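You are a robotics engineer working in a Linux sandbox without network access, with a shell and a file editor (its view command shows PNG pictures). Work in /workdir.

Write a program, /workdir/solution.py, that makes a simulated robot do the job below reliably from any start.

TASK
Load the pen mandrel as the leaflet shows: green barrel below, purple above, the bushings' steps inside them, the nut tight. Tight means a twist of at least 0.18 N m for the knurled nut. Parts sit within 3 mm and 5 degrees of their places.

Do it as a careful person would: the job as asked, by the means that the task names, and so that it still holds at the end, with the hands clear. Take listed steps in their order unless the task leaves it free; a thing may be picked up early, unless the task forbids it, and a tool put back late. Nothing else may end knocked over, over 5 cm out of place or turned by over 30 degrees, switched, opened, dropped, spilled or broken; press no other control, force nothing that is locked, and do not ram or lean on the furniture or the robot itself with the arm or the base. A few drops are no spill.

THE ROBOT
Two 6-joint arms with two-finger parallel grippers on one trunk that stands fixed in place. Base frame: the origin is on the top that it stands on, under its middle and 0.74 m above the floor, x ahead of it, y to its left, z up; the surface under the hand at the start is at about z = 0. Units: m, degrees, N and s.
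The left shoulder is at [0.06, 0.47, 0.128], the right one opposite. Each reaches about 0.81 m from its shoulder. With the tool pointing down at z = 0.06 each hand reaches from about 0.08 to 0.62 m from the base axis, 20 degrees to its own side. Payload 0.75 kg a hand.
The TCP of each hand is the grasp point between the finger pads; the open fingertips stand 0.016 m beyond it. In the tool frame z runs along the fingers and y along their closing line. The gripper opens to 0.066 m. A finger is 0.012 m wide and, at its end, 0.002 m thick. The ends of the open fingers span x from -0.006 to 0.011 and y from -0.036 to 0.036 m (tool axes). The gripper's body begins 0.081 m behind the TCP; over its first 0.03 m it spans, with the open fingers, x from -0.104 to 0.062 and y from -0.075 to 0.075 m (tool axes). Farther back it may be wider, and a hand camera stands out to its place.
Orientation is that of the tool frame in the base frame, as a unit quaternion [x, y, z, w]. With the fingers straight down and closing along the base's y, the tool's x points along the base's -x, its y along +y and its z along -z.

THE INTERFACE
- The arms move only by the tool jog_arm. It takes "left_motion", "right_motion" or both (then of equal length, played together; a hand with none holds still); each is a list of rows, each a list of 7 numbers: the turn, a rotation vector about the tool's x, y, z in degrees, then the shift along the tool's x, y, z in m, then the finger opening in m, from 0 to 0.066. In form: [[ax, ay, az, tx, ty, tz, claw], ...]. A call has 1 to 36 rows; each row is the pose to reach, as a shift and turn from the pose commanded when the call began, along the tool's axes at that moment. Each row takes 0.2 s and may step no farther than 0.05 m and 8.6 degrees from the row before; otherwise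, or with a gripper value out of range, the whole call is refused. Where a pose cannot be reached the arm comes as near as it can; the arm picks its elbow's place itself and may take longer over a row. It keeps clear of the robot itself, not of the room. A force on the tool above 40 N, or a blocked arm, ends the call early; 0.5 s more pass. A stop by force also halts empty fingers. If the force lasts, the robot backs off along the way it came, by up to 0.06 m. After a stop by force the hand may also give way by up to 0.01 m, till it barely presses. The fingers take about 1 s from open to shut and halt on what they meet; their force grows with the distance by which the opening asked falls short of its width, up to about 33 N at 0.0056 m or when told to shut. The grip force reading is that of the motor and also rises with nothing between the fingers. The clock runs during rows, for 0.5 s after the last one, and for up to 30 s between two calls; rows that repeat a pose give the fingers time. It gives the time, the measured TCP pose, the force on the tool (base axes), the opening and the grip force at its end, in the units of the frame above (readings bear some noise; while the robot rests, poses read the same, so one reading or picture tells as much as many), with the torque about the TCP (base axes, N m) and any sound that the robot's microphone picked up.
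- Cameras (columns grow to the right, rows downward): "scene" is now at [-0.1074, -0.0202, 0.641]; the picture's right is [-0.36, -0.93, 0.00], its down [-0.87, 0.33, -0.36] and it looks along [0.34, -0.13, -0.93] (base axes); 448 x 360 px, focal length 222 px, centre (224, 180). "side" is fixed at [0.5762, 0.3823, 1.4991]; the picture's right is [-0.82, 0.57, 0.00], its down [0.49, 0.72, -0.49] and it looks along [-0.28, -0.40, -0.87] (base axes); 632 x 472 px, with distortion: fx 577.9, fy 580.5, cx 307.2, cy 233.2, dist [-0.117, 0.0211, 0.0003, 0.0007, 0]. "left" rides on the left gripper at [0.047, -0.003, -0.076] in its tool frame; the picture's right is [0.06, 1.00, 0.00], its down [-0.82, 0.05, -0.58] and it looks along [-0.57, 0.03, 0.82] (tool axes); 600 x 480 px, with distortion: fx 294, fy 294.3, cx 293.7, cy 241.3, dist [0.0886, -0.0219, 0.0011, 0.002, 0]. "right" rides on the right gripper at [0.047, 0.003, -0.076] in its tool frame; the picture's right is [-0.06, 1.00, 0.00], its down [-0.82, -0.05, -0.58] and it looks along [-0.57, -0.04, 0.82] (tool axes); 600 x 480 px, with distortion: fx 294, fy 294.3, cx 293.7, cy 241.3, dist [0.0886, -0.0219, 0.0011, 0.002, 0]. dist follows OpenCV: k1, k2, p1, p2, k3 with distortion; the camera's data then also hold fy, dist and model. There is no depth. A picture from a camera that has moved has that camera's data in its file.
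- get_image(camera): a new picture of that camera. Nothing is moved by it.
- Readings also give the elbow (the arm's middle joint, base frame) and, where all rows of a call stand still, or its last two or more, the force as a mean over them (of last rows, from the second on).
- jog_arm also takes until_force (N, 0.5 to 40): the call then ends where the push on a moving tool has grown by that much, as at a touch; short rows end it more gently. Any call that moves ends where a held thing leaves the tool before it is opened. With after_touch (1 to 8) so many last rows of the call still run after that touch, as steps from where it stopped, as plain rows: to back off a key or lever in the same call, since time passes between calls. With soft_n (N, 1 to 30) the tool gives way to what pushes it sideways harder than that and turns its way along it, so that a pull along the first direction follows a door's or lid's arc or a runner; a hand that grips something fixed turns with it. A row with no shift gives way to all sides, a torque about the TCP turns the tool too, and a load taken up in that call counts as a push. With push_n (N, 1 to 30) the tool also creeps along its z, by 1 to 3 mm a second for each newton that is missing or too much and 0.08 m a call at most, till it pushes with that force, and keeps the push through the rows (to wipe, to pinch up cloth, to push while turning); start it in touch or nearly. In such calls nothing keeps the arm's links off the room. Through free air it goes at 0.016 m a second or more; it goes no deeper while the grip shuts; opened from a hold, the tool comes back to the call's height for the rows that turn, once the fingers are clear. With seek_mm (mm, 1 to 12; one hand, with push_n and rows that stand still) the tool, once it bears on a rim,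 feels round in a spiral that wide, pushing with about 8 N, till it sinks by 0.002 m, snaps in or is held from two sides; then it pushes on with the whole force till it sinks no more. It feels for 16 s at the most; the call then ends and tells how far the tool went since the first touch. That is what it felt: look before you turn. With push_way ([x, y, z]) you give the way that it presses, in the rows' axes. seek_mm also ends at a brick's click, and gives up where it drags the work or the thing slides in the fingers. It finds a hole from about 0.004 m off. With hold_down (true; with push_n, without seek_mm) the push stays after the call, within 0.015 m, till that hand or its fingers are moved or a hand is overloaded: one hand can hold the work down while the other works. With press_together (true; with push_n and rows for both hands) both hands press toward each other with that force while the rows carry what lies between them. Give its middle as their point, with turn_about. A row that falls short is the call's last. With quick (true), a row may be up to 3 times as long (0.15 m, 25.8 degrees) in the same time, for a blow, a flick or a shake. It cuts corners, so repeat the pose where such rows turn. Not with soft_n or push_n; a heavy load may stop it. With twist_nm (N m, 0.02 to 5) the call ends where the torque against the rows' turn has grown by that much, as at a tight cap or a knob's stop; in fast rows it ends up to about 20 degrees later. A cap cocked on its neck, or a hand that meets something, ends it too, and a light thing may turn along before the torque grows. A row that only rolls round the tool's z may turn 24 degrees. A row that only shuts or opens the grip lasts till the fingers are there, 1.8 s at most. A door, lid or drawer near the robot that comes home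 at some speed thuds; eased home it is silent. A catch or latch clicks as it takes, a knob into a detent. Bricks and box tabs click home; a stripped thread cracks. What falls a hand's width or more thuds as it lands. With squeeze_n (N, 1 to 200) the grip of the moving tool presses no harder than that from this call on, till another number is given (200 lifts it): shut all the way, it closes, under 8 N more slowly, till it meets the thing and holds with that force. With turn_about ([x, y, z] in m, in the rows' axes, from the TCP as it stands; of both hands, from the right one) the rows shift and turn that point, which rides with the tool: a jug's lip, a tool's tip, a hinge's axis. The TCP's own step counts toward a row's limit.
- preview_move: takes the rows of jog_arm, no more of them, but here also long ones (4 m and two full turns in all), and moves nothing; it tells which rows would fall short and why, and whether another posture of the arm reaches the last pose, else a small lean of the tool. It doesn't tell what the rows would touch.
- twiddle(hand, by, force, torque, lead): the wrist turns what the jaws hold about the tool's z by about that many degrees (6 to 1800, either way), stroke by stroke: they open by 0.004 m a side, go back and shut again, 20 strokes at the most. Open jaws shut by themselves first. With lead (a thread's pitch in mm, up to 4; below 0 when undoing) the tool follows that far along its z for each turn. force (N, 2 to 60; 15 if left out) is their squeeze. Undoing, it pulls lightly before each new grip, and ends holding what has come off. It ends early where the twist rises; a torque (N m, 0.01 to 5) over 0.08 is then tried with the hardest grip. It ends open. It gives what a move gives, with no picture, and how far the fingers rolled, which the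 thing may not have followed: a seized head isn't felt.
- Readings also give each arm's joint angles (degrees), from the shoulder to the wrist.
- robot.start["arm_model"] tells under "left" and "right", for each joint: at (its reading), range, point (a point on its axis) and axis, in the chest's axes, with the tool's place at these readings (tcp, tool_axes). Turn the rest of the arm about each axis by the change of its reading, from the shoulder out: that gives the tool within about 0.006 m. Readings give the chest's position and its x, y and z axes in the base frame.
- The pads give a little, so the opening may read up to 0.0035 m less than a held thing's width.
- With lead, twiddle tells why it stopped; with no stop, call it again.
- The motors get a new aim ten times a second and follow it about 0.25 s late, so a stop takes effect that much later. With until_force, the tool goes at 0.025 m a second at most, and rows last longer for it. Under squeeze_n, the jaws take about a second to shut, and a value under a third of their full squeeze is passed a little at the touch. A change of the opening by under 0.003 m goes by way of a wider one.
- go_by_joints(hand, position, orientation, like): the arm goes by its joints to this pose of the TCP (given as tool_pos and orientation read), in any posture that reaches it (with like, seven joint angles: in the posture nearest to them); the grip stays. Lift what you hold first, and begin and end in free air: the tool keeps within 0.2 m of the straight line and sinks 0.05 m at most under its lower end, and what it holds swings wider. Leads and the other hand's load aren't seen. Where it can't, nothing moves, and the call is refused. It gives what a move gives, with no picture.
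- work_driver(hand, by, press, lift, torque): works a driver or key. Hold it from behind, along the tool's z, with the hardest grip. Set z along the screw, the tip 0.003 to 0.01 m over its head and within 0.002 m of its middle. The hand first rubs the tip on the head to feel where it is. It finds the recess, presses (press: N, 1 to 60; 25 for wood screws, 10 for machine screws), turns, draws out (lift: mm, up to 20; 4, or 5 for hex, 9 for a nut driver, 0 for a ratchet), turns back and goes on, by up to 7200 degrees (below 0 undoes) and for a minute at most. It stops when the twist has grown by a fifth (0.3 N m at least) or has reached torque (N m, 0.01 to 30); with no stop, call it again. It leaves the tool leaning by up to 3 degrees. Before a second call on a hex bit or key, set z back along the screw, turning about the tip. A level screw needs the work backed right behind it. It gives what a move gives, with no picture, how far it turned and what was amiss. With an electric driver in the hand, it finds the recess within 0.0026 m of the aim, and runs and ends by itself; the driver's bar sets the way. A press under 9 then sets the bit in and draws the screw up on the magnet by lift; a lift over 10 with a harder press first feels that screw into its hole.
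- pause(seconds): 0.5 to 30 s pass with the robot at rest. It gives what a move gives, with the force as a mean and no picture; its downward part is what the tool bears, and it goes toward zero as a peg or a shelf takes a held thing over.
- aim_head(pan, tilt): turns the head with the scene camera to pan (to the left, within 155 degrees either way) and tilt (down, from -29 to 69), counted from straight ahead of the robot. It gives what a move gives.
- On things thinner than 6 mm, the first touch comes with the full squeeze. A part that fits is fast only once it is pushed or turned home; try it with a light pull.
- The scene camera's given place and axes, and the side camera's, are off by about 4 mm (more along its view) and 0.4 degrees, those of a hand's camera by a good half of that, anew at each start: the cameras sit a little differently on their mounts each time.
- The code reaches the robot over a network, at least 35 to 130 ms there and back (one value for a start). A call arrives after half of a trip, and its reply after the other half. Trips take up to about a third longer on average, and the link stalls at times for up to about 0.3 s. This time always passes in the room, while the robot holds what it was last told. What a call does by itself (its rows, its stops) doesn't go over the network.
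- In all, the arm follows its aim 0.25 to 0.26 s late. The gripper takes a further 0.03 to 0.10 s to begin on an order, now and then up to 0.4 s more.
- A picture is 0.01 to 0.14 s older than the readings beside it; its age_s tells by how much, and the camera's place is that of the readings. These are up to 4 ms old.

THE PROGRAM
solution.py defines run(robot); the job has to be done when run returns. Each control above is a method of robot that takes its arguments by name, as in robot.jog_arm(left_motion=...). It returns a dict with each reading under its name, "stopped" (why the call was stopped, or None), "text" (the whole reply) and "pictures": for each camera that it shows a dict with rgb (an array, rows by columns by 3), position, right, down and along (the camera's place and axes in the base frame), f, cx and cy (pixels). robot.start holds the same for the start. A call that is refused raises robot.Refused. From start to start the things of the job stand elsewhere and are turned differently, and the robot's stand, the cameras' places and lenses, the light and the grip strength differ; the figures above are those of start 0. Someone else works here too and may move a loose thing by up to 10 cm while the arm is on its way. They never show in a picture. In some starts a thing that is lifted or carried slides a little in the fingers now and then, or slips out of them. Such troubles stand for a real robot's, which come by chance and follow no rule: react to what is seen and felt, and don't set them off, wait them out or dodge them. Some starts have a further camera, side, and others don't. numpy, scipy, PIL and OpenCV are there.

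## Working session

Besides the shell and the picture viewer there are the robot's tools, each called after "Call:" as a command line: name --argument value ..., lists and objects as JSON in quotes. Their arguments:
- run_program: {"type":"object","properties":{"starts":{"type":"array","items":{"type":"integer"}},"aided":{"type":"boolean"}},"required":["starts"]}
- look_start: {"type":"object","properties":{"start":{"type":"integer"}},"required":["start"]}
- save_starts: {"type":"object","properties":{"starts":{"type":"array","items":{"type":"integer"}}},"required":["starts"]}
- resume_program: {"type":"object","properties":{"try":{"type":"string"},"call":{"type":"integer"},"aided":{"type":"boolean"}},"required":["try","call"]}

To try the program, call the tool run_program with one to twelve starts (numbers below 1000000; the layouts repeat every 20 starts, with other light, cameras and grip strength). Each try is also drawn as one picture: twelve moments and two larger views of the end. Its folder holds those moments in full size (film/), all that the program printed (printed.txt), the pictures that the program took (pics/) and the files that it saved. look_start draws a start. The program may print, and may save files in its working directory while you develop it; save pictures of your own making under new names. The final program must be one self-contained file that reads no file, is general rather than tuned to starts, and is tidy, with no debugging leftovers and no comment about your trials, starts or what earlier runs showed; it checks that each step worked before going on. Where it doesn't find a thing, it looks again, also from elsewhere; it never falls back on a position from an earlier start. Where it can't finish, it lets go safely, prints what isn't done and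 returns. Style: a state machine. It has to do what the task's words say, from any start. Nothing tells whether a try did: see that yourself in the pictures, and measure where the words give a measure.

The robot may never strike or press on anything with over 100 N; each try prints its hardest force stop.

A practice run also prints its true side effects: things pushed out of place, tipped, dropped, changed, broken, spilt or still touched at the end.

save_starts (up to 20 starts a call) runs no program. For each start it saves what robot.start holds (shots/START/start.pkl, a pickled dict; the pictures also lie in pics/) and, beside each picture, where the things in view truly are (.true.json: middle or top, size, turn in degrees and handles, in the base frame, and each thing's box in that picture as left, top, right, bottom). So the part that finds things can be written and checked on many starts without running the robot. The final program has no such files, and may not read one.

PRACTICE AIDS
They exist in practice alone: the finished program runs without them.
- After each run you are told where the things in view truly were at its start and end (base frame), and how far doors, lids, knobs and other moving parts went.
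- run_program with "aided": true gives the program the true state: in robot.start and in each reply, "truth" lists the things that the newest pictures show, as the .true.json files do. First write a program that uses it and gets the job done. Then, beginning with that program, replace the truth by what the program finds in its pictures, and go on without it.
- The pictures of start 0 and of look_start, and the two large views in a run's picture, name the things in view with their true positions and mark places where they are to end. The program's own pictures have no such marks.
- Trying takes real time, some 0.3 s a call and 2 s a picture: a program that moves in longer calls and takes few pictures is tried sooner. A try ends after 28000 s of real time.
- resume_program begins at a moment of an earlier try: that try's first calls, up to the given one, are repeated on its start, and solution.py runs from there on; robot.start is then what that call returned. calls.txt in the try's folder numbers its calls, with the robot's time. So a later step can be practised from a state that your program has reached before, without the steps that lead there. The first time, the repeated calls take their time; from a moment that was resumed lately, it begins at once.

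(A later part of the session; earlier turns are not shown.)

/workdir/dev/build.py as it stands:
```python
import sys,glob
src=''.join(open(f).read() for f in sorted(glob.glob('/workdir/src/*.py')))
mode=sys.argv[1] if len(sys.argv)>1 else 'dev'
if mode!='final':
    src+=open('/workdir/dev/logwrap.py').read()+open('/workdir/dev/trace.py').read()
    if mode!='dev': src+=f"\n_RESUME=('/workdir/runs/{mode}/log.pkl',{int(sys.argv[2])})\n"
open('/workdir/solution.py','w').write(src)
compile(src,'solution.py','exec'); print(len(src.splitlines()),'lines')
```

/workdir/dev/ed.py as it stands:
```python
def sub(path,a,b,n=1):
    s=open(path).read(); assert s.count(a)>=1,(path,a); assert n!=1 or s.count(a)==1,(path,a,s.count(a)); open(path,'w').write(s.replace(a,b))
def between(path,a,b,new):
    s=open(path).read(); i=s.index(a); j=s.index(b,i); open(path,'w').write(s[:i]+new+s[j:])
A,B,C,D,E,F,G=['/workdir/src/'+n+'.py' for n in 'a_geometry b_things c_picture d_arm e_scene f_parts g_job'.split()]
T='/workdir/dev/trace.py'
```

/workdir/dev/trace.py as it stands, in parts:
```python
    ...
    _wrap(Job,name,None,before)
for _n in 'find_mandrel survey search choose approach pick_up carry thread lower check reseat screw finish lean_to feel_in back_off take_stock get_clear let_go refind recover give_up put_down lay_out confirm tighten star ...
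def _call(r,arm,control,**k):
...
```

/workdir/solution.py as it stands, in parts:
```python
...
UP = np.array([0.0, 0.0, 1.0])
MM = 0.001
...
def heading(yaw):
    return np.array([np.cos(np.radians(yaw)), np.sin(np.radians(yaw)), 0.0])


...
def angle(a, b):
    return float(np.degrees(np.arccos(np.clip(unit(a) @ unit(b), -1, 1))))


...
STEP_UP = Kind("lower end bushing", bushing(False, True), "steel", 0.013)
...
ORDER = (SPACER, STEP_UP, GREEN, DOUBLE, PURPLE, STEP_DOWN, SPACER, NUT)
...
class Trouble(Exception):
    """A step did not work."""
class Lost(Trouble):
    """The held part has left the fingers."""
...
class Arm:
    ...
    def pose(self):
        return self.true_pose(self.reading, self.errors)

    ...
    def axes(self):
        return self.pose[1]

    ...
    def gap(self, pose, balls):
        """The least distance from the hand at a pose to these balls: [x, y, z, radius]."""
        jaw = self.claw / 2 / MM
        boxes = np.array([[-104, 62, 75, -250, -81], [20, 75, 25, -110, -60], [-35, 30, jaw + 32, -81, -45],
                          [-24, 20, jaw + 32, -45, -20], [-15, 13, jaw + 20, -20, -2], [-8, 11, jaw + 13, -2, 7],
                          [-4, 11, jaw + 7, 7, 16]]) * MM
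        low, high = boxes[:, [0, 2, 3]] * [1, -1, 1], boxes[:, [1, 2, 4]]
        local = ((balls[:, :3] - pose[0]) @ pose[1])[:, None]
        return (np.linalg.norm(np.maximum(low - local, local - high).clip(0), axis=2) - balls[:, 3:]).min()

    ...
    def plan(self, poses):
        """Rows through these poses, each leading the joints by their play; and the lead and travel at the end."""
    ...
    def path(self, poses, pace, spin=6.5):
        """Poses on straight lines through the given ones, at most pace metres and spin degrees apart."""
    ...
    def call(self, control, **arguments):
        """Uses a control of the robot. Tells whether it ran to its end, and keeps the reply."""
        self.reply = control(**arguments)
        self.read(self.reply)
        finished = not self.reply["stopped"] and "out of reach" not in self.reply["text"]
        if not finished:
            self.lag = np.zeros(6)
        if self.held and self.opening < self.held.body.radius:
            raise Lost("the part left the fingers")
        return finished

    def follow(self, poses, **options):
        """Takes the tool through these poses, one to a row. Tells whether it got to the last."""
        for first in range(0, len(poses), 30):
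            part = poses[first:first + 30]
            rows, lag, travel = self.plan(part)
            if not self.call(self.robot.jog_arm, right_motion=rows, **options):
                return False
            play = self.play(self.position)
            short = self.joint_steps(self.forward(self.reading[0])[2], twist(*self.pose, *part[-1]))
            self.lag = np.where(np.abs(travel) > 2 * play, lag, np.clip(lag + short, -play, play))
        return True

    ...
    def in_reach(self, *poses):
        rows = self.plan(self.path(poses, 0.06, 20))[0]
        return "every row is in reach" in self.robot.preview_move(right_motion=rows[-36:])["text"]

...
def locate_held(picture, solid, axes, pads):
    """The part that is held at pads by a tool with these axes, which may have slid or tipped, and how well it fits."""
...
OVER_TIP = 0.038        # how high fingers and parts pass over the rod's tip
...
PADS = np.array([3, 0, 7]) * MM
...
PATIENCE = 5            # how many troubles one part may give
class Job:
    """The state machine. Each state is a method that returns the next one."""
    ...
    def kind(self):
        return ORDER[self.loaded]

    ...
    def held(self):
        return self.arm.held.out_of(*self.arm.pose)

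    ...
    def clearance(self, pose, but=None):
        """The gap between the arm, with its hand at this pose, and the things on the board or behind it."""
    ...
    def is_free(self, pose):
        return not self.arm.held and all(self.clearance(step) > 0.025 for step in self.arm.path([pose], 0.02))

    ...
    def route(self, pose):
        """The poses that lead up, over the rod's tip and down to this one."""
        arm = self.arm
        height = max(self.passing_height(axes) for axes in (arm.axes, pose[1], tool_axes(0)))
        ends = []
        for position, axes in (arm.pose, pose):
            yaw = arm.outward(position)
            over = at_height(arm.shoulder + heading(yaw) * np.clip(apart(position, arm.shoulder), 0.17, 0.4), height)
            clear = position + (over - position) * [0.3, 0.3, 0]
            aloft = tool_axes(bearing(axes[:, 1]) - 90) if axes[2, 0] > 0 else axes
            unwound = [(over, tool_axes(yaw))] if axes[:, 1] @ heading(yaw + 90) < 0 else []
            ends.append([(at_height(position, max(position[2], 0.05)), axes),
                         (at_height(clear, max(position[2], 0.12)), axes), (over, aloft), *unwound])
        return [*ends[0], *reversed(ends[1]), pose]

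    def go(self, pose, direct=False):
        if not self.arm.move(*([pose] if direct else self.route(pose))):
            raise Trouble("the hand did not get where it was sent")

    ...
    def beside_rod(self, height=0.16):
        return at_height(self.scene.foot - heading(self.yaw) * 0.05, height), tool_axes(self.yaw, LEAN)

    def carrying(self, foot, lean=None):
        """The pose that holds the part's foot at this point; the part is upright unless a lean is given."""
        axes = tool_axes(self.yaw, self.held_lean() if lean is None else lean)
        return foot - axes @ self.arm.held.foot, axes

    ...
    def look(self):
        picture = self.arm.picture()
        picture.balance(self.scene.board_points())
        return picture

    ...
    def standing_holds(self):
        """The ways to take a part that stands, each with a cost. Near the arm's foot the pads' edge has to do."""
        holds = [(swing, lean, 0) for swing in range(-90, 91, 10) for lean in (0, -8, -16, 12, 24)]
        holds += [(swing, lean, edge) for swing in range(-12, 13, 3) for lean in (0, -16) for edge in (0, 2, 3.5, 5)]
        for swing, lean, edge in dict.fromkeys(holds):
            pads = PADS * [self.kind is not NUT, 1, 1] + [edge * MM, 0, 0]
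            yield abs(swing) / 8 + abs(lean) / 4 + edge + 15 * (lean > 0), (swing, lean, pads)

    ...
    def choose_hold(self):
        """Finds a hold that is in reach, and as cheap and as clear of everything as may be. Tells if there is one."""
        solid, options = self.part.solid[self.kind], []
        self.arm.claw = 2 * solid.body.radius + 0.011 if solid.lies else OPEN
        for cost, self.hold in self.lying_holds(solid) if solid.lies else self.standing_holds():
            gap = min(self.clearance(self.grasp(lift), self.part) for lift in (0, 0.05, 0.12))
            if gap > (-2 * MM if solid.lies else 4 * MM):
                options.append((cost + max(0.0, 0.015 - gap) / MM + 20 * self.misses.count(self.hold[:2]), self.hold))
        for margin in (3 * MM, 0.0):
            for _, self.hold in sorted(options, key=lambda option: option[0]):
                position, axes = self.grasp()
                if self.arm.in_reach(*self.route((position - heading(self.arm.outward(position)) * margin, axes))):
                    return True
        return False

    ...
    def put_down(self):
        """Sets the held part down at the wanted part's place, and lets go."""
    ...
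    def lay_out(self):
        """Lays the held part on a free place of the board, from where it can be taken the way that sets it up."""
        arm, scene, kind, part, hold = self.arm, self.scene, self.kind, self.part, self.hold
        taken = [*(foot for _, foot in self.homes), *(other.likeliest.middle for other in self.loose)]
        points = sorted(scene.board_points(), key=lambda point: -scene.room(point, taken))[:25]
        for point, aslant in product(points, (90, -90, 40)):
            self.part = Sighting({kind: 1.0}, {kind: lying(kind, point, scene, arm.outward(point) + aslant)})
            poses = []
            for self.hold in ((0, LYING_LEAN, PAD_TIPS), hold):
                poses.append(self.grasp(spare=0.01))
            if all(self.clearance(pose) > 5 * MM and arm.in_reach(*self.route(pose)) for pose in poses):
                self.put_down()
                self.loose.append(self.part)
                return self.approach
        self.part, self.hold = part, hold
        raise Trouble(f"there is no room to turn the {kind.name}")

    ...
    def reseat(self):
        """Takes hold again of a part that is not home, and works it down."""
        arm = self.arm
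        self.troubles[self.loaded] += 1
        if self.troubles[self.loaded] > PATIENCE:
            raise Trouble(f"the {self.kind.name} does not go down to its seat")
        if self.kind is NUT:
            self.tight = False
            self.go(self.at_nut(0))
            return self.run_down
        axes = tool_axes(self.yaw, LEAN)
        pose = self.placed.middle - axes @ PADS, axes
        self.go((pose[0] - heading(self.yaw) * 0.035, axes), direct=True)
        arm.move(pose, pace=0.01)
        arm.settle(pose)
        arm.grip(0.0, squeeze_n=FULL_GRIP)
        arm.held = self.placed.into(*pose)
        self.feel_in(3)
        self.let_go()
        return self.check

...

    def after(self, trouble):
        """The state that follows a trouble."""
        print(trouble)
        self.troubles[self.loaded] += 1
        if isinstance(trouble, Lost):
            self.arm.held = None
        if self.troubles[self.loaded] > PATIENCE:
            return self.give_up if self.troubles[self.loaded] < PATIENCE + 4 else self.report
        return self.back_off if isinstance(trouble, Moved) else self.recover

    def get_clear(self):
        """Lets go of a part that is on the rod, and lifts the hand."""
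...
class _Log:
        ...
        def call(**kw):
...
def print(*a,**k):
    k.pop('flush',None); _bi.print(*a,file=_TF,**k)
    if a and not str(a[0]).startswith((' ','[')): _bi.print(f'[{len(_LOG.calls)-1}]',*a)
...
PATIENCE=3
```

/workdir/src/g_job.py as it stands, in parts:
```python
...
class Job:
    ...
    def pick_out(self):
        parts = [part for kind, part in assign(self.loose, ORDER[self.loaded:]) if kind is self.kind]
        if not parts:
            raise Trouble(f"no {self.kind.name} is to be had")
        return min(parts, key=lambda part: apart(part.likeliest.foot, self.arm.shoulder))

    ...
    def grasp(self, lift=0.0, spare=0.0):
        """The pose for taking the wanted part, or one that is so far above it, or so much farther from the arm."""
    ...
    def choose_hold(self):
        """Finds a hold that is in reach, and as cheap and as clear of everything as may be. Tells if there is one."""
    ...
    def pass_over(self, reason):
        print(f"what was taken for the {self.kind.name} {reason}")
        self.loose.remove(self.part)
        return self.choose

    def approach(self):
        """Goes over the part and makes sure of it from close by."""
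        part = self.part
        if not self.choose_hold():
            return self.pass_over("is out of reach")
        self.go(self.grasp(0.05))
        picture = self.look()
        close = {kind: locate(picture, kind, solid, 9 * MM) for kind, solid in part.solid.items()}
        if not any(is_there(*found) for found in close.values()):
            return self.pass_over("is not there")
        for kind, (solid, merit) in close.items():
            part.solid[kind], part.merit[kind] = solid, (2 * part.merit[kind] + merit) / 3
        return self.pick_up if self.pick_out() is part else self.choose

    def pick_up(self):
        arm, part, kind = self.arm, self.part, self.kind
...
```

```bash
cd /workdir/dev && python - <<'E'
from ed import *
sub(D,'jaw = self.claw / 2 / MM','jaw = (self.claw or self.opening) / 2 / MM')
sub(D,'''        finished = not self.reply["stopped"] and "out of reach" not in self.reply["text"]
        if not finished:
            self.lag = np.zeros(6)
''','''        if self.reply["stopped"]:
            self.lag = np.zeros(6)
''')
sub(D,'''            raise Lost("the part left the fingers")
        return finished
''','''            raise Lost("the part left the fingers")
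        return not self.reply["stopped"] and "out of reach" not in self.reply["text"]
''')
sub(D,'''            rows, lag, travel = self.plan(part)
            if not self.call(self.robot.jog_arm, right_motion=rows, **options):
                return False
''','''            rows, lag, travel = self.plan(part)
            if not self.call(self.robot.jog_arm, right_motion=rows, **options):
                self.lag = lag * (not self.reply["stopped"])
                return False
''')
sub(G,'''if axes[:, 1] @ heading(yaw + 90) < 0 else []''','''if angle(axes[:, 1], heading(yaw + 90)) > 45 else []''')
sub(G,'''        return not self.arm.held and all(self.clearance(step) > 0.025 for step in self.arm.path([pose], 0.02))''',
'''        """Whether the empty hand can go straight to a pose."""
        arm = self.arm
        return (not arm.held and all(self.clearance(step) > 0.025 for step in arm.path([pose], 0.02))
                and arm.in_reach(pose))''')
sub(G,'for margin in (3 * MM, 0.0):','for margin in (6 * MM, 3 * MM, 0.0):')
sub(G,'yield abs(swing) / 8 + abs(lean) / 4 + edge + 15','yield abs(swing) / 8 + abs(lean) / 4 + 1.5 * edge + 15')
sub(G,'''        self.troubles[self.loaded] += 1
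        if self.troubles[self.loaded] > PATIENCE:
            raise Trouble(f"the {self.kind.name} does not go down to its seat")
''','''        self.try_again(f"the {self.kind.name} does not go down to its seat")
''')
sub(G,'''        taken = [*(foot for _, foot in self.homes)''','''        self.try_again(f"the {kind.name} cannot be set up")
        taken = [*(foot for _, foot in self.homes)''')
sub(G,'''    def after(self, trouble):''','''    def try_again(self, complaint):
        """Counts a further try at the part that is wanted next, and complains if there have been too many."""
        self.troubles[self.loaded] += 1
        if self.troubles[self.loaded] > PATIENCE:
            raise Trouble(complaint)

    def after(self, trouble):''')
E
cat > /tmp/tail_eba.py <<'E'

_O=list(ORDER); _O.remove(STEP_UP); ORDER=(STEP_UP,*_O)
_S=dict(n=0)
def _again(job):
    _S['n']+=1
    picture=job.look(); so,m=locate_held(picture,job.held(),job.arm.axes,job.arm.position+job.arm.axes@PADS)
    print('  TEST held',job.arm.held.foot*1e3)
    job.go(job.carrying(job.scene.tip+OVER_TIP*UP,0))
    job.put_down(); job.get_clear()
    if _S['n']>=2: return job.finish
    job.loose.append(job.part); job.go(job.beside_rod()); return job.approach
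Job.carry=_again
E
cd /workdir && python dev/build.py dev && cat /tmp/tail_eba.py >> solution.py; grep -h "hold swing" -B1 runs/01[678]_*/trace.txt runs/02[0-5]_*/trace.txt | grep -A1 "lower end" | grep "hold" | sort | uniq -c | sort -rn; grep -l "meet the robot" runs/01[678]_*/trace.txt runs/02[0-5]_*/trace.txt; for f in runs/01[678]_*/trace.txt; do echo -n "$(basename $(dirname $f)) "; grep -A14 "pick_up lower end" $f | grep -m1 "r_read" | cut -c1-22; echo; done | grep -v '^$' | head -60
```

```text
1772 lines
     12       hold swing 3 lean -16 edge 0.0
      7       hold swing 0 lean -16 edge 0.0
      4       hold swing 3 lean -16 edge 2.0 
      4       hold swing -3 lean -16 edge 0.0
      3       hold swing 6 lean -16 edge 0.0
      3       hold swing 3 lean -16 edge 0.0 
      3       hold swing 0 lean 0 edge 0.0 
      3       hold swing 0 lean -8 edge 0.0
      3       hold swing 0 lean -16 edge 2.0 
      3       hold swing 0 lean -16 edge 0.0 
      2       hold swing 9 lean -16 edge 3.5 
      2       hold swing 9 lean -16 edge 3.5
      2       hold swing 6 lean -16 edge 0.0 
      2       hold swing 10 lean -16 edge 0.0 
      2       hold swing -9 lean -16 edge 0.0
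      2       hold swing -6 lean -16 edge 0.0
      2       hold swing -3 lean 0 edge 0.0 
      2       hold swing -3 lean -16 edge 5.0 
      1       hold swing 9 lean -16 edge 2.0 
      1       hold swing 9 lean -16 edge 0.0
      1       hold swing 3 lean -16 edge 3.5 
      1       hold swing 12 lean -16 edge 5.0 
      1       hold swing 10 lean -8 edge 0.0 
      1       hold swing 0 lean -8 edge 0.0 
      1       hold swing 0 lean -16 edge 3.5
      1       hold swing -9 lean -16 edge 0.0 
      1       hold swing -6 lean -16 edge 3.5 
      1       hold swing -6 lean -16 edge 0.0 
      1       hold swing -3 lean -16 edge 2.0 
      1       hold swing -3 lean -16 edge 2.0
      1       hold swing -3 lean -16 edge 0.0 
      1       hold swing -12 lean -16 edge 2.0 
runs/016_start52/trace.txt
runs/017_start55/trace.txt
runs/020_start85/trace.txt
runs/025_start92/trace.txt
016_start40       r_read 0.1253 [ 
016_start41       r_read 0.1269 [ 
016_start42       r_read 0.1245 [ 
016_start43       r_read 0.1273 [ 
016_start44       r_read 0.1271 [ 
016_start45       r_read 0.1311 [ 
016_start46       r_read 0.1283 [ 
016_start47       r_read 0.1290 [ 
016_start48       r_read 0.1257 [ 
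016_start50       r_read 0.1252 [ 
016_start52       r_read 0.1274 [ 
016_start54       r_read 0.1258 [ 
017_start0       r_read 0.1253 [ 
017_start1       r_read 0.1267 [ 
017_start2       r_read 0.1251 [ 
017_start49       r_read 0.1265 [ 
017_start51       r_read 0.1272 [ 
017_start53       r_read 0.1256 [ 
017_start55       r_read 0.1249 [ 
017_start57       r_read 0.1239 [ 
017_start59       r_read 0.1252 [ 
017_start60       r_read 0.1248 [ 
017_start61       r_read 0.1260 [ 
017_start62       r_read 0.1243 [ 
018_start63       r_read 0.1264 [ 
018_start64       r_read 0.1255 [ 
018_start65       r_read 0.1255 [ 
018_start66       r_read 0.1287 [ 
018_start67       r_read 0.1269 [ 
018_start68       r_read 0.1261 [ 
018_start69       r_read 0.1251 [ 
018_start70       r_read 0.1258 [ 
018_start71       r_read 0.1275 [ 
018_start72       r_read 0.1263 [ 
018_start73       r_read 0.1282 [ 
018_start74       r_read 0.1258 [ 
```

```bash
cd /workdir/dev && python - <<'E'
from ed import *
sub(G,'for margin in (6 * MM, 3 * MM, 0.0):','for margin in (3 * MM, 0.0):')
sub(G,'yield abs(swing) / 8 + abs(lean) / 4 + 1.5 * edge + 15','yield abs(swing) / 8 + abs(lean) / 4 + edge + 15')
E
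cd /workdir && python dev/build.py dev && cat /tmp/tail_eba.py >> solution.py
```

```text
1772 lines
```

Call:
run_program --starts '[92,52,85,55,72,105]' --aided true

```text
start 92: the program ran to its end; ended at 168 s after 124 calls; force stops 0; side effects: none; picture: runs/026_start92/film.png
truly, at the start (base frame, m): black spacer middle [0.165, -0.12, 0.024], turned 90.0 degrees; green pen barrel middle [0.235, -0.37, 0.041], turned 90.0 degrees; double bushing middle [0.165, 0.0, 0.03], turned 90.0 degrees; purple pen barrel middle [0.235, -0.09, 0.036], turned 90.0 degrees; end bushing middle [0.165, -0.06, 0.027], turned 90.0 degrees; black spacer middle [0.165, -0.34, 0.024], turned 90.0 degrees; knurled nut middle [0.2, -0.46, 0.023], turned -90.0 degrees; mandrel leaflet middle [0.432, -0.263, 0.133], turned -89.0 degrees; blue t-shirt middle [0.342, 0.233, 0.031]; mandrel stand middle [0.2, -0.23, 0.126], turned -90.0 degrees; red t-shirt middle [0.668, -0.323, 0.031]; mandrel parts board middle [0.2, -0.23, 0.013], turned -90.0 degrees; folded green t-shirt middle [0.095, 0.195, 0.031], turned -89.0 degrees; folded green t-shirt middle [0.105, 0.199, 0.01], turned -91.0 degrees
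truly, at the end (base frame, m): black spacer middle [0.165, -0.12, 0.024], turned 90.0 degrees; end bushing middle [0.164, -0.4, 0.025], turned 142.0 degrees; green pen barrel middle [0.235, -0.37, 0.041], turned 90.0 degrees; double bushing middle [0.165, 0.0, 0.03], turned 90.0 degrees; purple pen barrel middle [0.235, -0.09, 0.036], turned 90.0 degrees; end bushing middle [0.165, -0.06, 0.027], turned 90.0 degrees; black spacer middle [0.165, -0.34, 0.024], turned 90.0 degrees; knurled nut middle [0.2, -0.46, 0.023], turned -90.0 degrees; mandrel stand middle [0.2, -0.23, 0.126], turned -90.0 degrees; mandrel parts board middle [0.2, -0.23, 0.013], turned -90.0 degrees; blue t-shirt middle [0.342, 0.233, 0.031]; mandrel leaflet middle [0.432, -0.263, 0.133], turned -89.0 degrees; folded green t-shirt middle [0.095, 0.195, 0.031], turned -89.0 degrees; folded green t-shirt middle [0.105, 0.199, 0.01], turned -91.0 degrees
[124] Not done: lower end bushing, black spacer, green barrel, double bushing, purple barrel, upper end bushing, black spacer, knurled nut

start 52: the program ran to its end; ended at 195 s after 238 calls; force stops 0; side effects: none; picture: runs/026_start52/film.png
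truly, at the start (base frame, m): black spacer middle [0.165, -0.12, 0.024], turned 90.0 degrees; green pen barrel middle [0.235, -0.37, 0.041], turned 90.0 degrees; double bushing middle [0.165, 0.0, 0.03], turned 90.0 degrees; purple pen barrel middle [0.235, -0.09, 0.036], turned 90.0 degrees; end bushing middle [0.165, -0.06, 0.027], turned 90.0 degrees; black spacer middle [0.165, -0.34, 0.024], turned 90.0 degrees; knurled nut middle [0.2, -0.46, 0.023], turned -90.0 degrees; mandrel leaflet middle [0.432, -0.263, 0.133], turned -89.0 degrees; blue t-shirt middle [0.342, 0.233, 0.031]; mandrel stand middle [0.2, -0.23, 0.126], turned -90.0 degrees; mandrel parts board middle [0.2, -0.23, 0.013], turned -90.0 degrees; folded green t-shirt middle [0.095, 0.195, 0.031], turned -89.0 degrees
truly, at the end (base frame, m): black spacer middle [0.165, -0.12, 0.024], turned 90.0 degrees; end bushing middle [0.165, -0.401, 0.025], turned 87.0 degrees; green pen barrel middle [0.235, -0.37, 0.041], turned 90.0 degrees; double bushing middle [0.165, 0.0, 0.03], turned 90.0 degrees; purple pen barrel middle [0.235, -0.09, 0.036], turned 90.0 degrees; end bushing middle [0.165, -0.06, 0.027], turned 90.0 degrees; black spacer middle [0.165, -0.34, 0.024], turned 90.0 degrees; knurled nut middle [0.2, -0.46, 0.023], turned -90.0 degrees; mandrel stand middle [0.2, -0.23, 0.126], turned -90.0 degrees; mandrel parts board middle [0.2, -0.23, 0.013], turned -90.0 degrees; blue t-shirt middle [0.342, 0.233, 0.031]; mandrel leaflet middle [0.432, -0.263, 0.133], turned -89.0 degrees; folded green t-shirt middle [0.095, 0.195, 0.031], turned -89.0 degrees
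[238] Not done: lower end bushing, black spacer, green barrel, double bushing, purple barrel, upper end bushing, black spacer, knurled nut

start 85: the program ran to its end; ended at 186 s after 325 calls; force stops 0; side effects: none; picture: runs/026_start85/film.png
truly, at the start (base frame, m): black spacer middle [0.165, -0.12, 0.024], turned 90.0 degrees; end bushing middle [0.165, -0.4, 0.025], turned 90.0 degrees; green pen barrel middle [0.235, -0.37, 0.041], turned 90.0 degrees; double bushing middle [0.165, 0.0, 0.03], turned 90.0 degrees; purple pen barrel middle [0.235, -0.09, 0.036], turned 90.0 degrees; end bushing middle [0.165, -0.06, 0.027], turned 90.0 degrees; black spacer middle [0.165, -0.34, 0.024], turned 90.0 degrees; knurled nut middle [0.2, -0.46, 0.023], turned -90.0 degrees; mandrel leaflet middle [0.429, -0.304, 0.133], turned -82.0 degrees; blue t-shirt middle [0.342, 0.233, 0.031]; red t-shirt middle [0.668, -0.323, 0.031]; mandrel stand middle [0.2, -0.23, 0.126], turned -90.0 degrees; mandrel parts board middle [0.2, -0.23, 0.013], turned -90.0 degrees; folded green t-shirt middle [0.095, 0.195, 0.031], turned -89.0 degrees; folded green t-shirt middle [0.105, 0.199, 0.01], turned -91.0 degrees
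truly, at the end (base frame, m): black spacer middle [0.165, -0.12, 0.024], turned 90.0 degrees; end bushing middle [0.164, -0.4, 0.025], turned 79.0 degrees; green pen barrel middle [0.235, -0.37, 0.041], turned 90.0 degrees; double bushing middle [0.165, 0.0, 0.03], turned 90.0 degrees; purple pen barrel middle [0.235, -0.09, 0.036], turned 90.0 degrees; end bushing middle [0.165, -0.06, 0.027], turned 90.0 degrees; black spacer middle [0.165, -0.34, 0.024], turned 90.0 degrees; knurled nut middle [0.2, -0.46, 0.023], turned -90.0 degrees; mandrel stand middle [0.2, -0.23, 0.126], turned -90.0 degrees; mandrel parts board middle [0.2, -0.23, 0.013], turned -90.0 degrees; blue t-shirt middle [0.342, 0.233, 0.031]; mandrel leaflet middle [0.429, -0.304, 0.133], turned -82.0 degrees; folded green t-shirt middle [0.095, 0.195, 0.031], turned -89.0 degrees; folded green t-shirt middle [0.105, 0.199, 0.01], turned -91.0 degrees
[325] Not done: lower end bushing, black spacer, green barrel, double bushing, purple barrel, upper end bushing, black spacer, knurled nut

start 55: the program ran to its end; ended at 185 s after 161 calls; force stops 0; side effects: none; picture: runs/026_start55/film.png
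truly, at the start (base frame, m): black spacer middle [0.165, -0.12, 0.024], turned 90.0 degrees; end bushing middle [0.165, -0.4, 0.025], turned 90.0 degrees; green pen barrel middle [0.235, -0.37, 0.041], turned 90.0 degrees; double bushing middle [0.165, 0.0, 0.03], turned 90.0 degrees; purple pen barrel middle [0.235, -0.09, 0.036], turned 90.0 degrees; end bushing middle [0.165, -0.06, 0.027], turned 90.0 degrees; black spacer middle [0.165, -0.34, 0.024], turned 90.0 degrees; knurled nut middle [0.2, -0.46, 0.023], turned -90.0 degrees; mandrel leaflet middle [0.442, -0.3, 0.133], turned -96.0 degrees; blue t-shirt middle [0.342, 0.233, 0.031]; mandrel stand middle [0.2, -0.23, 0.126], turned -90.0 degrees; red t-shirt middle [0.668, -0.323, 0.031]; mandrel parts board middle [0.2, -0.23, 0.013], turned -90.0 degrees; folded green t-shirt middle [0.095, 0.195, 0.031], turned -89.0 degrees; folded green t-shirt middle [0.105, 0.199, 0.01], turned -91.0 degrees
truly, at the end (base frame, m): black spacer middle [0.165, -0.12, 0.024], turned 90.0 degrees; end bushing middle [0.165, -0.401, 0.025], turned 70.0 degrees; green pen barrel middle [0.235, -0.37, 0.041], turned 90.0 degrees; double bushing middle [0.165, 0.0, 0.03], turned 90.0 degrees; purple pen barrel middle [0.235, -0.09, 0.036], turned 90.0 degrees; end bushing middle [0.165, -0.06, 0.027], turned 90.0 degrees; black spacer middle [0.165, -0.34, 0.024], turned 90.0 degrees; knurled nut middle [0.2, -0.46, 0.023], turned -90.0 degrees; mandrel stand middle [0.2, -0.23, 0.126], turned -90.0 degrees; blue t-shirt middle [0.342, 0.233, 0.031]; mandrel parts board middle [0.2, -0.23, 0.013], turned -90.0 degrees; mandrel leaflet middle [0.442, -0.3, 0.133], turned -96.0 degrees; folded green t-shirt middle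 [0.095, 0.195, 0.031], turned -89.0 degrees; folded green t-shirt middle [0.105, 0.199, 0.01], turned -91.0 degrees
[161] Not done: lower end bushing, black spacer, green barrel, double bushing, purple barrel, upper end bushing, black spacer, knurled nut

start 72: the program ran to its end; ended at 176 s after 140 calls; force stops 0; side effects: none; picture: runs/026_start72/film.png
truly, at the start (base frame, m): black spacer middle [0.165, -0.12, 0.024], turned 90.0 degrees; green pen barrel middle [0.235, -0.37, 0.041], turned 90.0 degrees; purple pen barrel middle [0.235, -0.09, 0.036], turned 90.0 degrees; black spacer middle [0.165, -0.34, 0.024], turned 90.0 degrees; knurled nut middle [0.2, -0.46, 0.023], turned -90.0 degrees; mandrel leaflet middle [0.432, -0.263, 0.133], turned -89.0 degrees; blue t-shirt middle [0.342, 0.233, 0.031]; mandrel stand middle [0.2, -0.23, 0.126], turned -90.0 degrees; red t-shirt middle [0.668, -0.323, 0.031]; mandrel parts board middle [0.2, -0.23, 0.013], turned -90.0 degrees; folded green t-shirt middle [0.095, 0.195, 0.031], turned -89.0 degrees; folded green t-shirt middle [0.105, 0.199, 0.01], turned -91.0 degrees
truly, at the end (base frame, m): black spacer middle [0.165, -0.12, 0.024], turned 90.0 degrees; end bushing middle [0.165, -0.401, 0.025], turned 110.0 degrees; green pen barrel middle [0.235, -0.37, 0.041], turned 90.0 degrees; purple pen barrel middle [0.235, -0.09, 0.036], turned 90.0 degrees; black spacer middle [0.165, -0.34, 0.024], turned 90.0 degrees; knurled nut middle [0.2, -0.46, 0.023], turned -90.0 degrees; mandrel stand middle [0.2, -0.23, 0.126], turned -90.0 degrees; mandrel parts board middle [0.2, -0.23, 0.013], turned -90.0 degrees; blue t-shirt middle [0.342, 0.233, 0.031]; mandrel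 leaflet middle [0.432, -0.263, 0.133], turned -89.0 degrees; folded green t-shirt middle [0.095, 0.195, 0.031], turned -89.0 degrees; folded green t-shirt middle [0.105, 0.199, 0.01], turned -91.0 degrees
[140] Not done: lower end bushing, black spacer, green barrel, double bushing, purple barrel, upper end bushing, black spacer, knurled nut

start 105: the program ran to its end; ended at 186 s after 301 calls; force stops 0; side effects: none; picture: runs/026_start105/film.png
truly, at the start (base frame, m): black spacer middle [0.165, -0.12, 0.024], turned 90.0 degrees; green pen barrel middle [0.235, -0.37, 0.041], turned 90.0 degrees; purple pen barrel middle [0.235, -0.09, 0.036], turned 90.0 degrees; knurled nut middle [0.2, -0.46, 0.023], turned -90.0 degrees; mandrel leaflet middle [0.429, -0.304, 0.133], turned -82.0 degrees; blue t-shirt middle [0.342, 0.233, 0.031]; red t-shirt middle [0.668, -0.323, 0.031]; mandrel stand middle [0.2, -0.23, 0.126], turned -90.0 degrees; mandrel parts board middle [0.2, -0.23, 0.013], turned -90.0 degrees; folded green t-shirt middle [0.095, 0.195, 0.031], turned -89.0 degrees; folded green t-shirt middle [0.105, 0.199, 0.01], turned -91.0 degrees
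truly, at the end (base frame, m): black spacer middle [0.165, -0.12, 0.024], turned 90.0 degrees; end bushing middle [0.173, -0.389, 0.022], turned 133.0 degrees; green pen barrel middle [0.235, -0.37, 0.041], turned 90.0 degrees; purple pen barrel middle [0.235, -0.09, 0.036], turned 90.0 degrees; black spacer middle [0.165, -0.34, 0.024], turned 90.0 degrees; knurled nut middle [0.2, -0.46, 0.023], turned -90.0 degrees; mandrel stand middle [0.2, -0.23, 0.126], turned -90.0 degrees; blue t-shirt middle [0.342, 0.233, 0.031]; mandrel parts board middle [0.2, -0.23, 0.013], turned -90.0 degrees; mandrel leaflet middle [0.429, -0.304, 0.133], turned -82.0 degrees; folded green t-shirt middle [0.095, 0.195, 0.031], turned -89.0 degrees; folded green t-shirt middle [0.105, 0.199, 0.01], turned -91.0 degrees
[301] Not done: lower end bushing, black spacer, green barrel, double bushing, purple barrel, upper end bushing, black spacer, knurled nut
```

```bash
cd /workdir && for s in 92 52 85 55 72 105; do echo "== $s"; grep "hold\|HOLD\|settle\|r_read\|reach\|TEST\|until_force\|do not\|is not" runs/026_start$s/trace.txt | sed "s/right hand out of reach, approached as far as the arm can//" | cut -c1-190; done
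```

```text
== 92
      hold swing 0 lean -8 edge 0.0 
   [58] {} p [ 0.1675 -0.397   0.0381] f [0.4, 1.6, 4.2] tz 0.04 w 0.045 [": row 1 (row 1: the arm would meet the robot's body; short by 0.005 m and 0.0 degrees)"]
   [59] {} p [ 0.1674 -0.3972  0.0379] f [1.8, 1.6, 4.2] tz 0.05 w 0.045 [": row 1 (row 1: the arm would meet the robot's body; short by 0.004 m and 0.0 degrees)"]
      settle True [-0.2  0.3 -0.   0.2  0.6 -0.6]
      r_read 0.1296 [ 34.2 -24.8 155.3   0.6  56.1  -2.9]
  TEST held [ 3.9282  0.     20.5927]
   [66] {'until_force': 15} p [ 0.1714 -0.3935  0.043 ] f [1.0, -0.5, 15.9] tz 0.01 w 0.0144 [": row 10 (row 10: the arm would meet the robot's body; short by 0.003 m and 0.0 degrees)"]
      hold swing 3 lean -16 edge 0.0 
      settle True [-0.  -0.2  0.1 -0.6 -0.4  0. ]
      r_read 0.1264 [ 35.2 -17.3 151.6  -0.3  60.7  -4.4]
  TEST held [-0.801   0.     20.7363]
   [120] {'until_force': 15} p [ 0.1664 -0.3965  0.0342] f [1.9, 1.6, 4.6] tz -0.04 w 0.0142 
== 52
      hold swing 0 lean -8 edge 0.0 
   [58] {} p [ 0.1682 -0.3959  0.0391] f [0.1, 0.7, 4.1] tz 0.0 w 0.0447 [": row 1 (row 1: the arm would meet the robot's body; short by 0.006 m and 0.0 degrees)"]
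   [59] {} p [ 0.1681 -0.3961  0.0377] f [1.3, 0.5, 4.0] tz 0.0 w 0.0447 [": row 1 (row 1: the arm would meet the robot's body; short by 0.004 m and 0.0 degrees)"]
      settle True [0.1 0.1 0.1 0.2 0.  0.2]
      r_read 0.1310 [ 34.6 -23.8 155.2   0.2  55.4  -2.6]
  TEST held [ 4.9896  0.     20.9553]
   [66] {'until_force': 15} p [ 0.1689 -0.3954  0.0431] f [0.2, 0.0, 3.9] tz -0.02 w 0.0148 [": row 9 (row 9: the arm would meet the robot's body; short by 0.004 m and 0.0 degrees)"]
      hold swing 3 lean -16 edge 0.0 
      settle True [-0.1 -0.   0.   0.4 -0.1 -0.5]
      r_read 0.1272 [ 34.8 -17.  151.4  -0.3  60.5  -4.7]
  TEST held [-1.3091  0.     20.8973]
   [234] {'until_force': 15} p [ 0.1694 -0.3932  0.0422] f [0.7, -1.4, -4.8] tz 0.07 w 0.0147 ["stopped in row 11 (right hand): the force on the tool changed by as much as was asked; the com
== 85
      hold swing 12 lean -16 edge 2.0 
      settle True [ 0.2  0.1  0.3 -0.4  0.2  0.6]
      r_read 0.1254 [ 34.8 -16.7 151.1   1.2  61.6  -3.4]
  TEST held [ 1.3107  0.     19.9382]
   [95] {'until_force': 15} p [ 0.1761 -0.4001  0.0333] f [2.3, 3.1, 4.4] tz 0.07 w 0.0144 
      hold swing 12 lean -16 edge 5.0 
      settle True [ 0.1  0.1  0.1  0.1 -0.1 -1. ]
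      r_read 0.1271 [ 34.8 -16.6 150.9   1.   61.4  -3.4]
  TEST held [ 3.7415  0.     21.466 ]
   [320] {'until_force': 15} p [ 0.1762 -0.3979  0.0307] f [0.8, 1.5, 11.4] tz -0.02 w 0.0143 
== 55
      hold swing 0 lean -8 edge 0.0 
   [58] {} p [ 0.1732 -0.3978  0.0383] f [0.5, 1.2, 3.5] tz 0.0 w 0.045 [": row 1 (row 1: the arm would meet the robot's body; short by 0.004 m and 0.0 degrees)"]
      settle True [ 0.1 -0.  -0.  -0.2  0.8  0.3]
      r_read 0.1274 [ 31.4 -23.5 155.    1.6  56.7  -1.5]
  TEST held [ 2.7326  0.     19.1634]
   [65] {'until_force': 15} p [ 0.1779 -0.3961  0.0409] f [1.1, -1.7, 13.7] tz -0.03 w 0.015 [": row 11 (row 11: the arm would meet the robot's body; short by 0.008 m and 0.0 degrees)"]
      hold swing 3 lean -16 edge 2.0 
      settle True [ 0.1 -0.1 -0.3 -0.4  0.4  0.5]
      r_read 0.1293 [ 33.7 -15.9 150.4   0.7  61.5  -2.4]
  TEST held [ 3.4962  0.     21.3665]
   [157] {'until_force': 15} p [ 0.1751 -0.394   0.0413] f [-1.9, -1.5, -2.0] tz -0.04 w 0.0147 ["stopped in row 11 (right hand): the force on the tool changed by as much as was asked; the c
== 72
      hold swing 0 lean -16 edge 0.0 
      settle True [ 0.   0.1 -0.   0.6  0.5  0.9]
      r_read 0.1258 [ 34.6 -18.  151.8   0.1  60.7  -2.3]
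  TEST held [-1.7375  0.     19.8697]
   [86] {'until_force': 15} p [ 0.1672 -0.3963  0.0333] f [2.4, 2.7, 5.0] tz -0.02 w 0.0144 
      hold swing 3 lean -16 edge 0.0 
      settle True [ 0.  -0.   0.2  0.5  0.4 -0.5]
      r_read 0.1339 [ 35.3 -15.8 150.   -0.4  60.9  -4. ]
  TEST held [-2.4816  0.     19.3374]
   [136] {'until_force': 15} p [ 0.1722 -0.3927  0.0322] f [1.1, 0.1, 4.3] tz -0.05 w 0.0146 
== 105
      hold swing 10 lean -8 edge 0.0 
   [47] {} p [ 0.1734 -0.4013  0.0397] f [0.0, 1.2, 3.7] tz -0.01 w 0.0451 [": row 1 (row 1: the arm would meet the robot's body; short by 0.005 m and 0.0 degrees)"]
   [48] {} p [ 0.1733 -0.4013  0.0395] f [-0.1, 1.6, 2.9] tz -0.05 w 0.0451 [": row 1 (row 1: the arm would meet the robot's body; short by 0.005 m and 1.0 degrees)"]
   [49] {} p [ 0.1734 -0.4013  0.0382] f [-0.6, 0.5, 3.2] tz -0.06 w 0.0451 [": row 1 (row 1: the arm would meet the robot's body; short by 0.004 m and 0.0 degrees)"]
      settle True [ 0.1  0.3  0.  -0.3  0.1  0.1]
      r_read 0.1274 [ 33.1 -24.5 155.    2.3  57.3  -3.3]
  TEST held [ 5.6088  0.     20.78  ]
   [56] {'until_force': 15} p [ 0.1749 -0.3991  0.0444] f [0.5, 0.9, 4.2] tz 0.02 w 0.0147 [": row 9 (row 9: the arm would meet the robot's body; short by 0.005 m and 0.0 degrees)"]
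      hold swing 12 lean -16 edge 3.5 
      settle True [ 0.1 -0.5 -0.4  0.2  0.1 -1.4]
      r_read 0.1262 [ 34.6 -16.4 150.8   0.9  61.9  -3.8]
  TEST held [ 1.7196  0.     20.4172]
   [296] {'until_force': 15} p [ 0.1802 -0.3951  0.0335] f [3.5, 4.3, 13.7] tz 0.11 w 0.0143 
```

```bash
cd /workdir/dev && python - <<'E'
from ed import *
sub(G,'''        return self.pick_up if self.pick_out() is part else self.choose

''','''        return self.line_up if self.pick_out() is part else self.choose

    def line_up(self):
        """Chooses the hold anew from over the part, where the arm's reach is better known."""
        swing, lean, _ = self.hold
        if not self.choose_hold():
            return self.pass_over("is out of reach")
        if self.hold[:2] != (swing, lean):
            self.go(self.grasp(0.05), direct=abs(self.hold[0] - swing) <= 15)
        return self.pick_up

''')
sub(T,"approach pick_up","approach line_up pick_up")
E
cd /workdir && python dev/build.py dev; cp -r src /tmp/src_027; cat dev/stats.py; cat dev/nut.py
```

```text
1781 lines
import sys,re,glob,numpy as np
num=lambda s:[float(x) for x in re.findall(r'-?\d+\.?\d*(?:e-?\d+)?',s)]
for d in sorted(glob.glob(f'/workdir/runs/{sys.argv[1]}_start*')):
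    H=[];R=[];Z=[];F=[];Lc=[];st='';cal='';rod=[]
    for l in open(d+'/trace.txt'):
        m=re.match(r'\[\d+\] t=\S+ (\w+) ?(.*)',l)
        if m:
            st=m[1]
            if st in('feel_in','reseat','recover','back_off','search','give_up'): F.append(st+':'+m[2][:7])
        if l.startswith('      held'): v=num(l); H.append((v[0],np.hypot(v[1],v[3]),abs(v[6]-v[4])))
        if l.startswith('      rise') and 'None' not in l: Z.append(num(l)[-1])
        if l.startswith('      rod'): v=num(l); rod.append((np.linalg.norm(v[3:6]),v[6]))
        if l.startswith('      locate') and st in('pick_up','run_down','tighten'): Lc.append((st=='pick_up',num(l)[0]))
        if l.startswith('      cal'): cal=num(l.split(']')[0])
    H=np.array(H or [[0,0,0]]);rod=np.array(rod or [[0,0]])
    print(d[-3:],'cal %.2f'%np.median(cal or [0]),'held q%.2f slide%.1f tip%.0f'%(H[:,0].min(),H[:,1].max(),H[:,2].max()),'rod %.1f q%.2f'%(rod[:,0].max(),rod[:,1].min()),
      'loc %.2f nut %.2f'%(min([q for p,q in Lc if p] or [0]),min([q for p,q in Lc if not p] or [0])),'rise %.1f..%.1f'%(min(Z or [9]),max(Z or [9])),' '.join(F))
import sys,re,glob
for d in sorted(glob.glob(f'/workdir/runs/{sys.argv[1]}_start*')):
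    out=[];
    for l in open(d+'/trace.txt'):
        m=re.search(r"\('k', [^)]*\], (-?\d+)\.0, \d+\)",l); s=re.search(r"\('m', [^)]*\], (-?\d+)\.0, \d+\)",l)
        rel=(int(m[1])-int(s[1]))%360 if m and s else None
        if re.search(r'\] t=.* (run_down|tighten|finish)',l): out.append('|'+l.split()[2][0].upper())
        elif 'took' in l: out.append(f'@{rel}')
        elif 'back' in l and rel is not None: out.append(f'@{rel}')
        elif 'rolled' in l: w=l.split(); out.append(('' if w[1]=='True' else '!')+w[4].replace('0.','.'))
        elif 'rise knurled' in l: out.append('rise '+l.split()[-1])
    s=' '.join(out); print(d[-11:],s.count('|R'),s[s.rfind('|R',0,s.find('|T')):])
```

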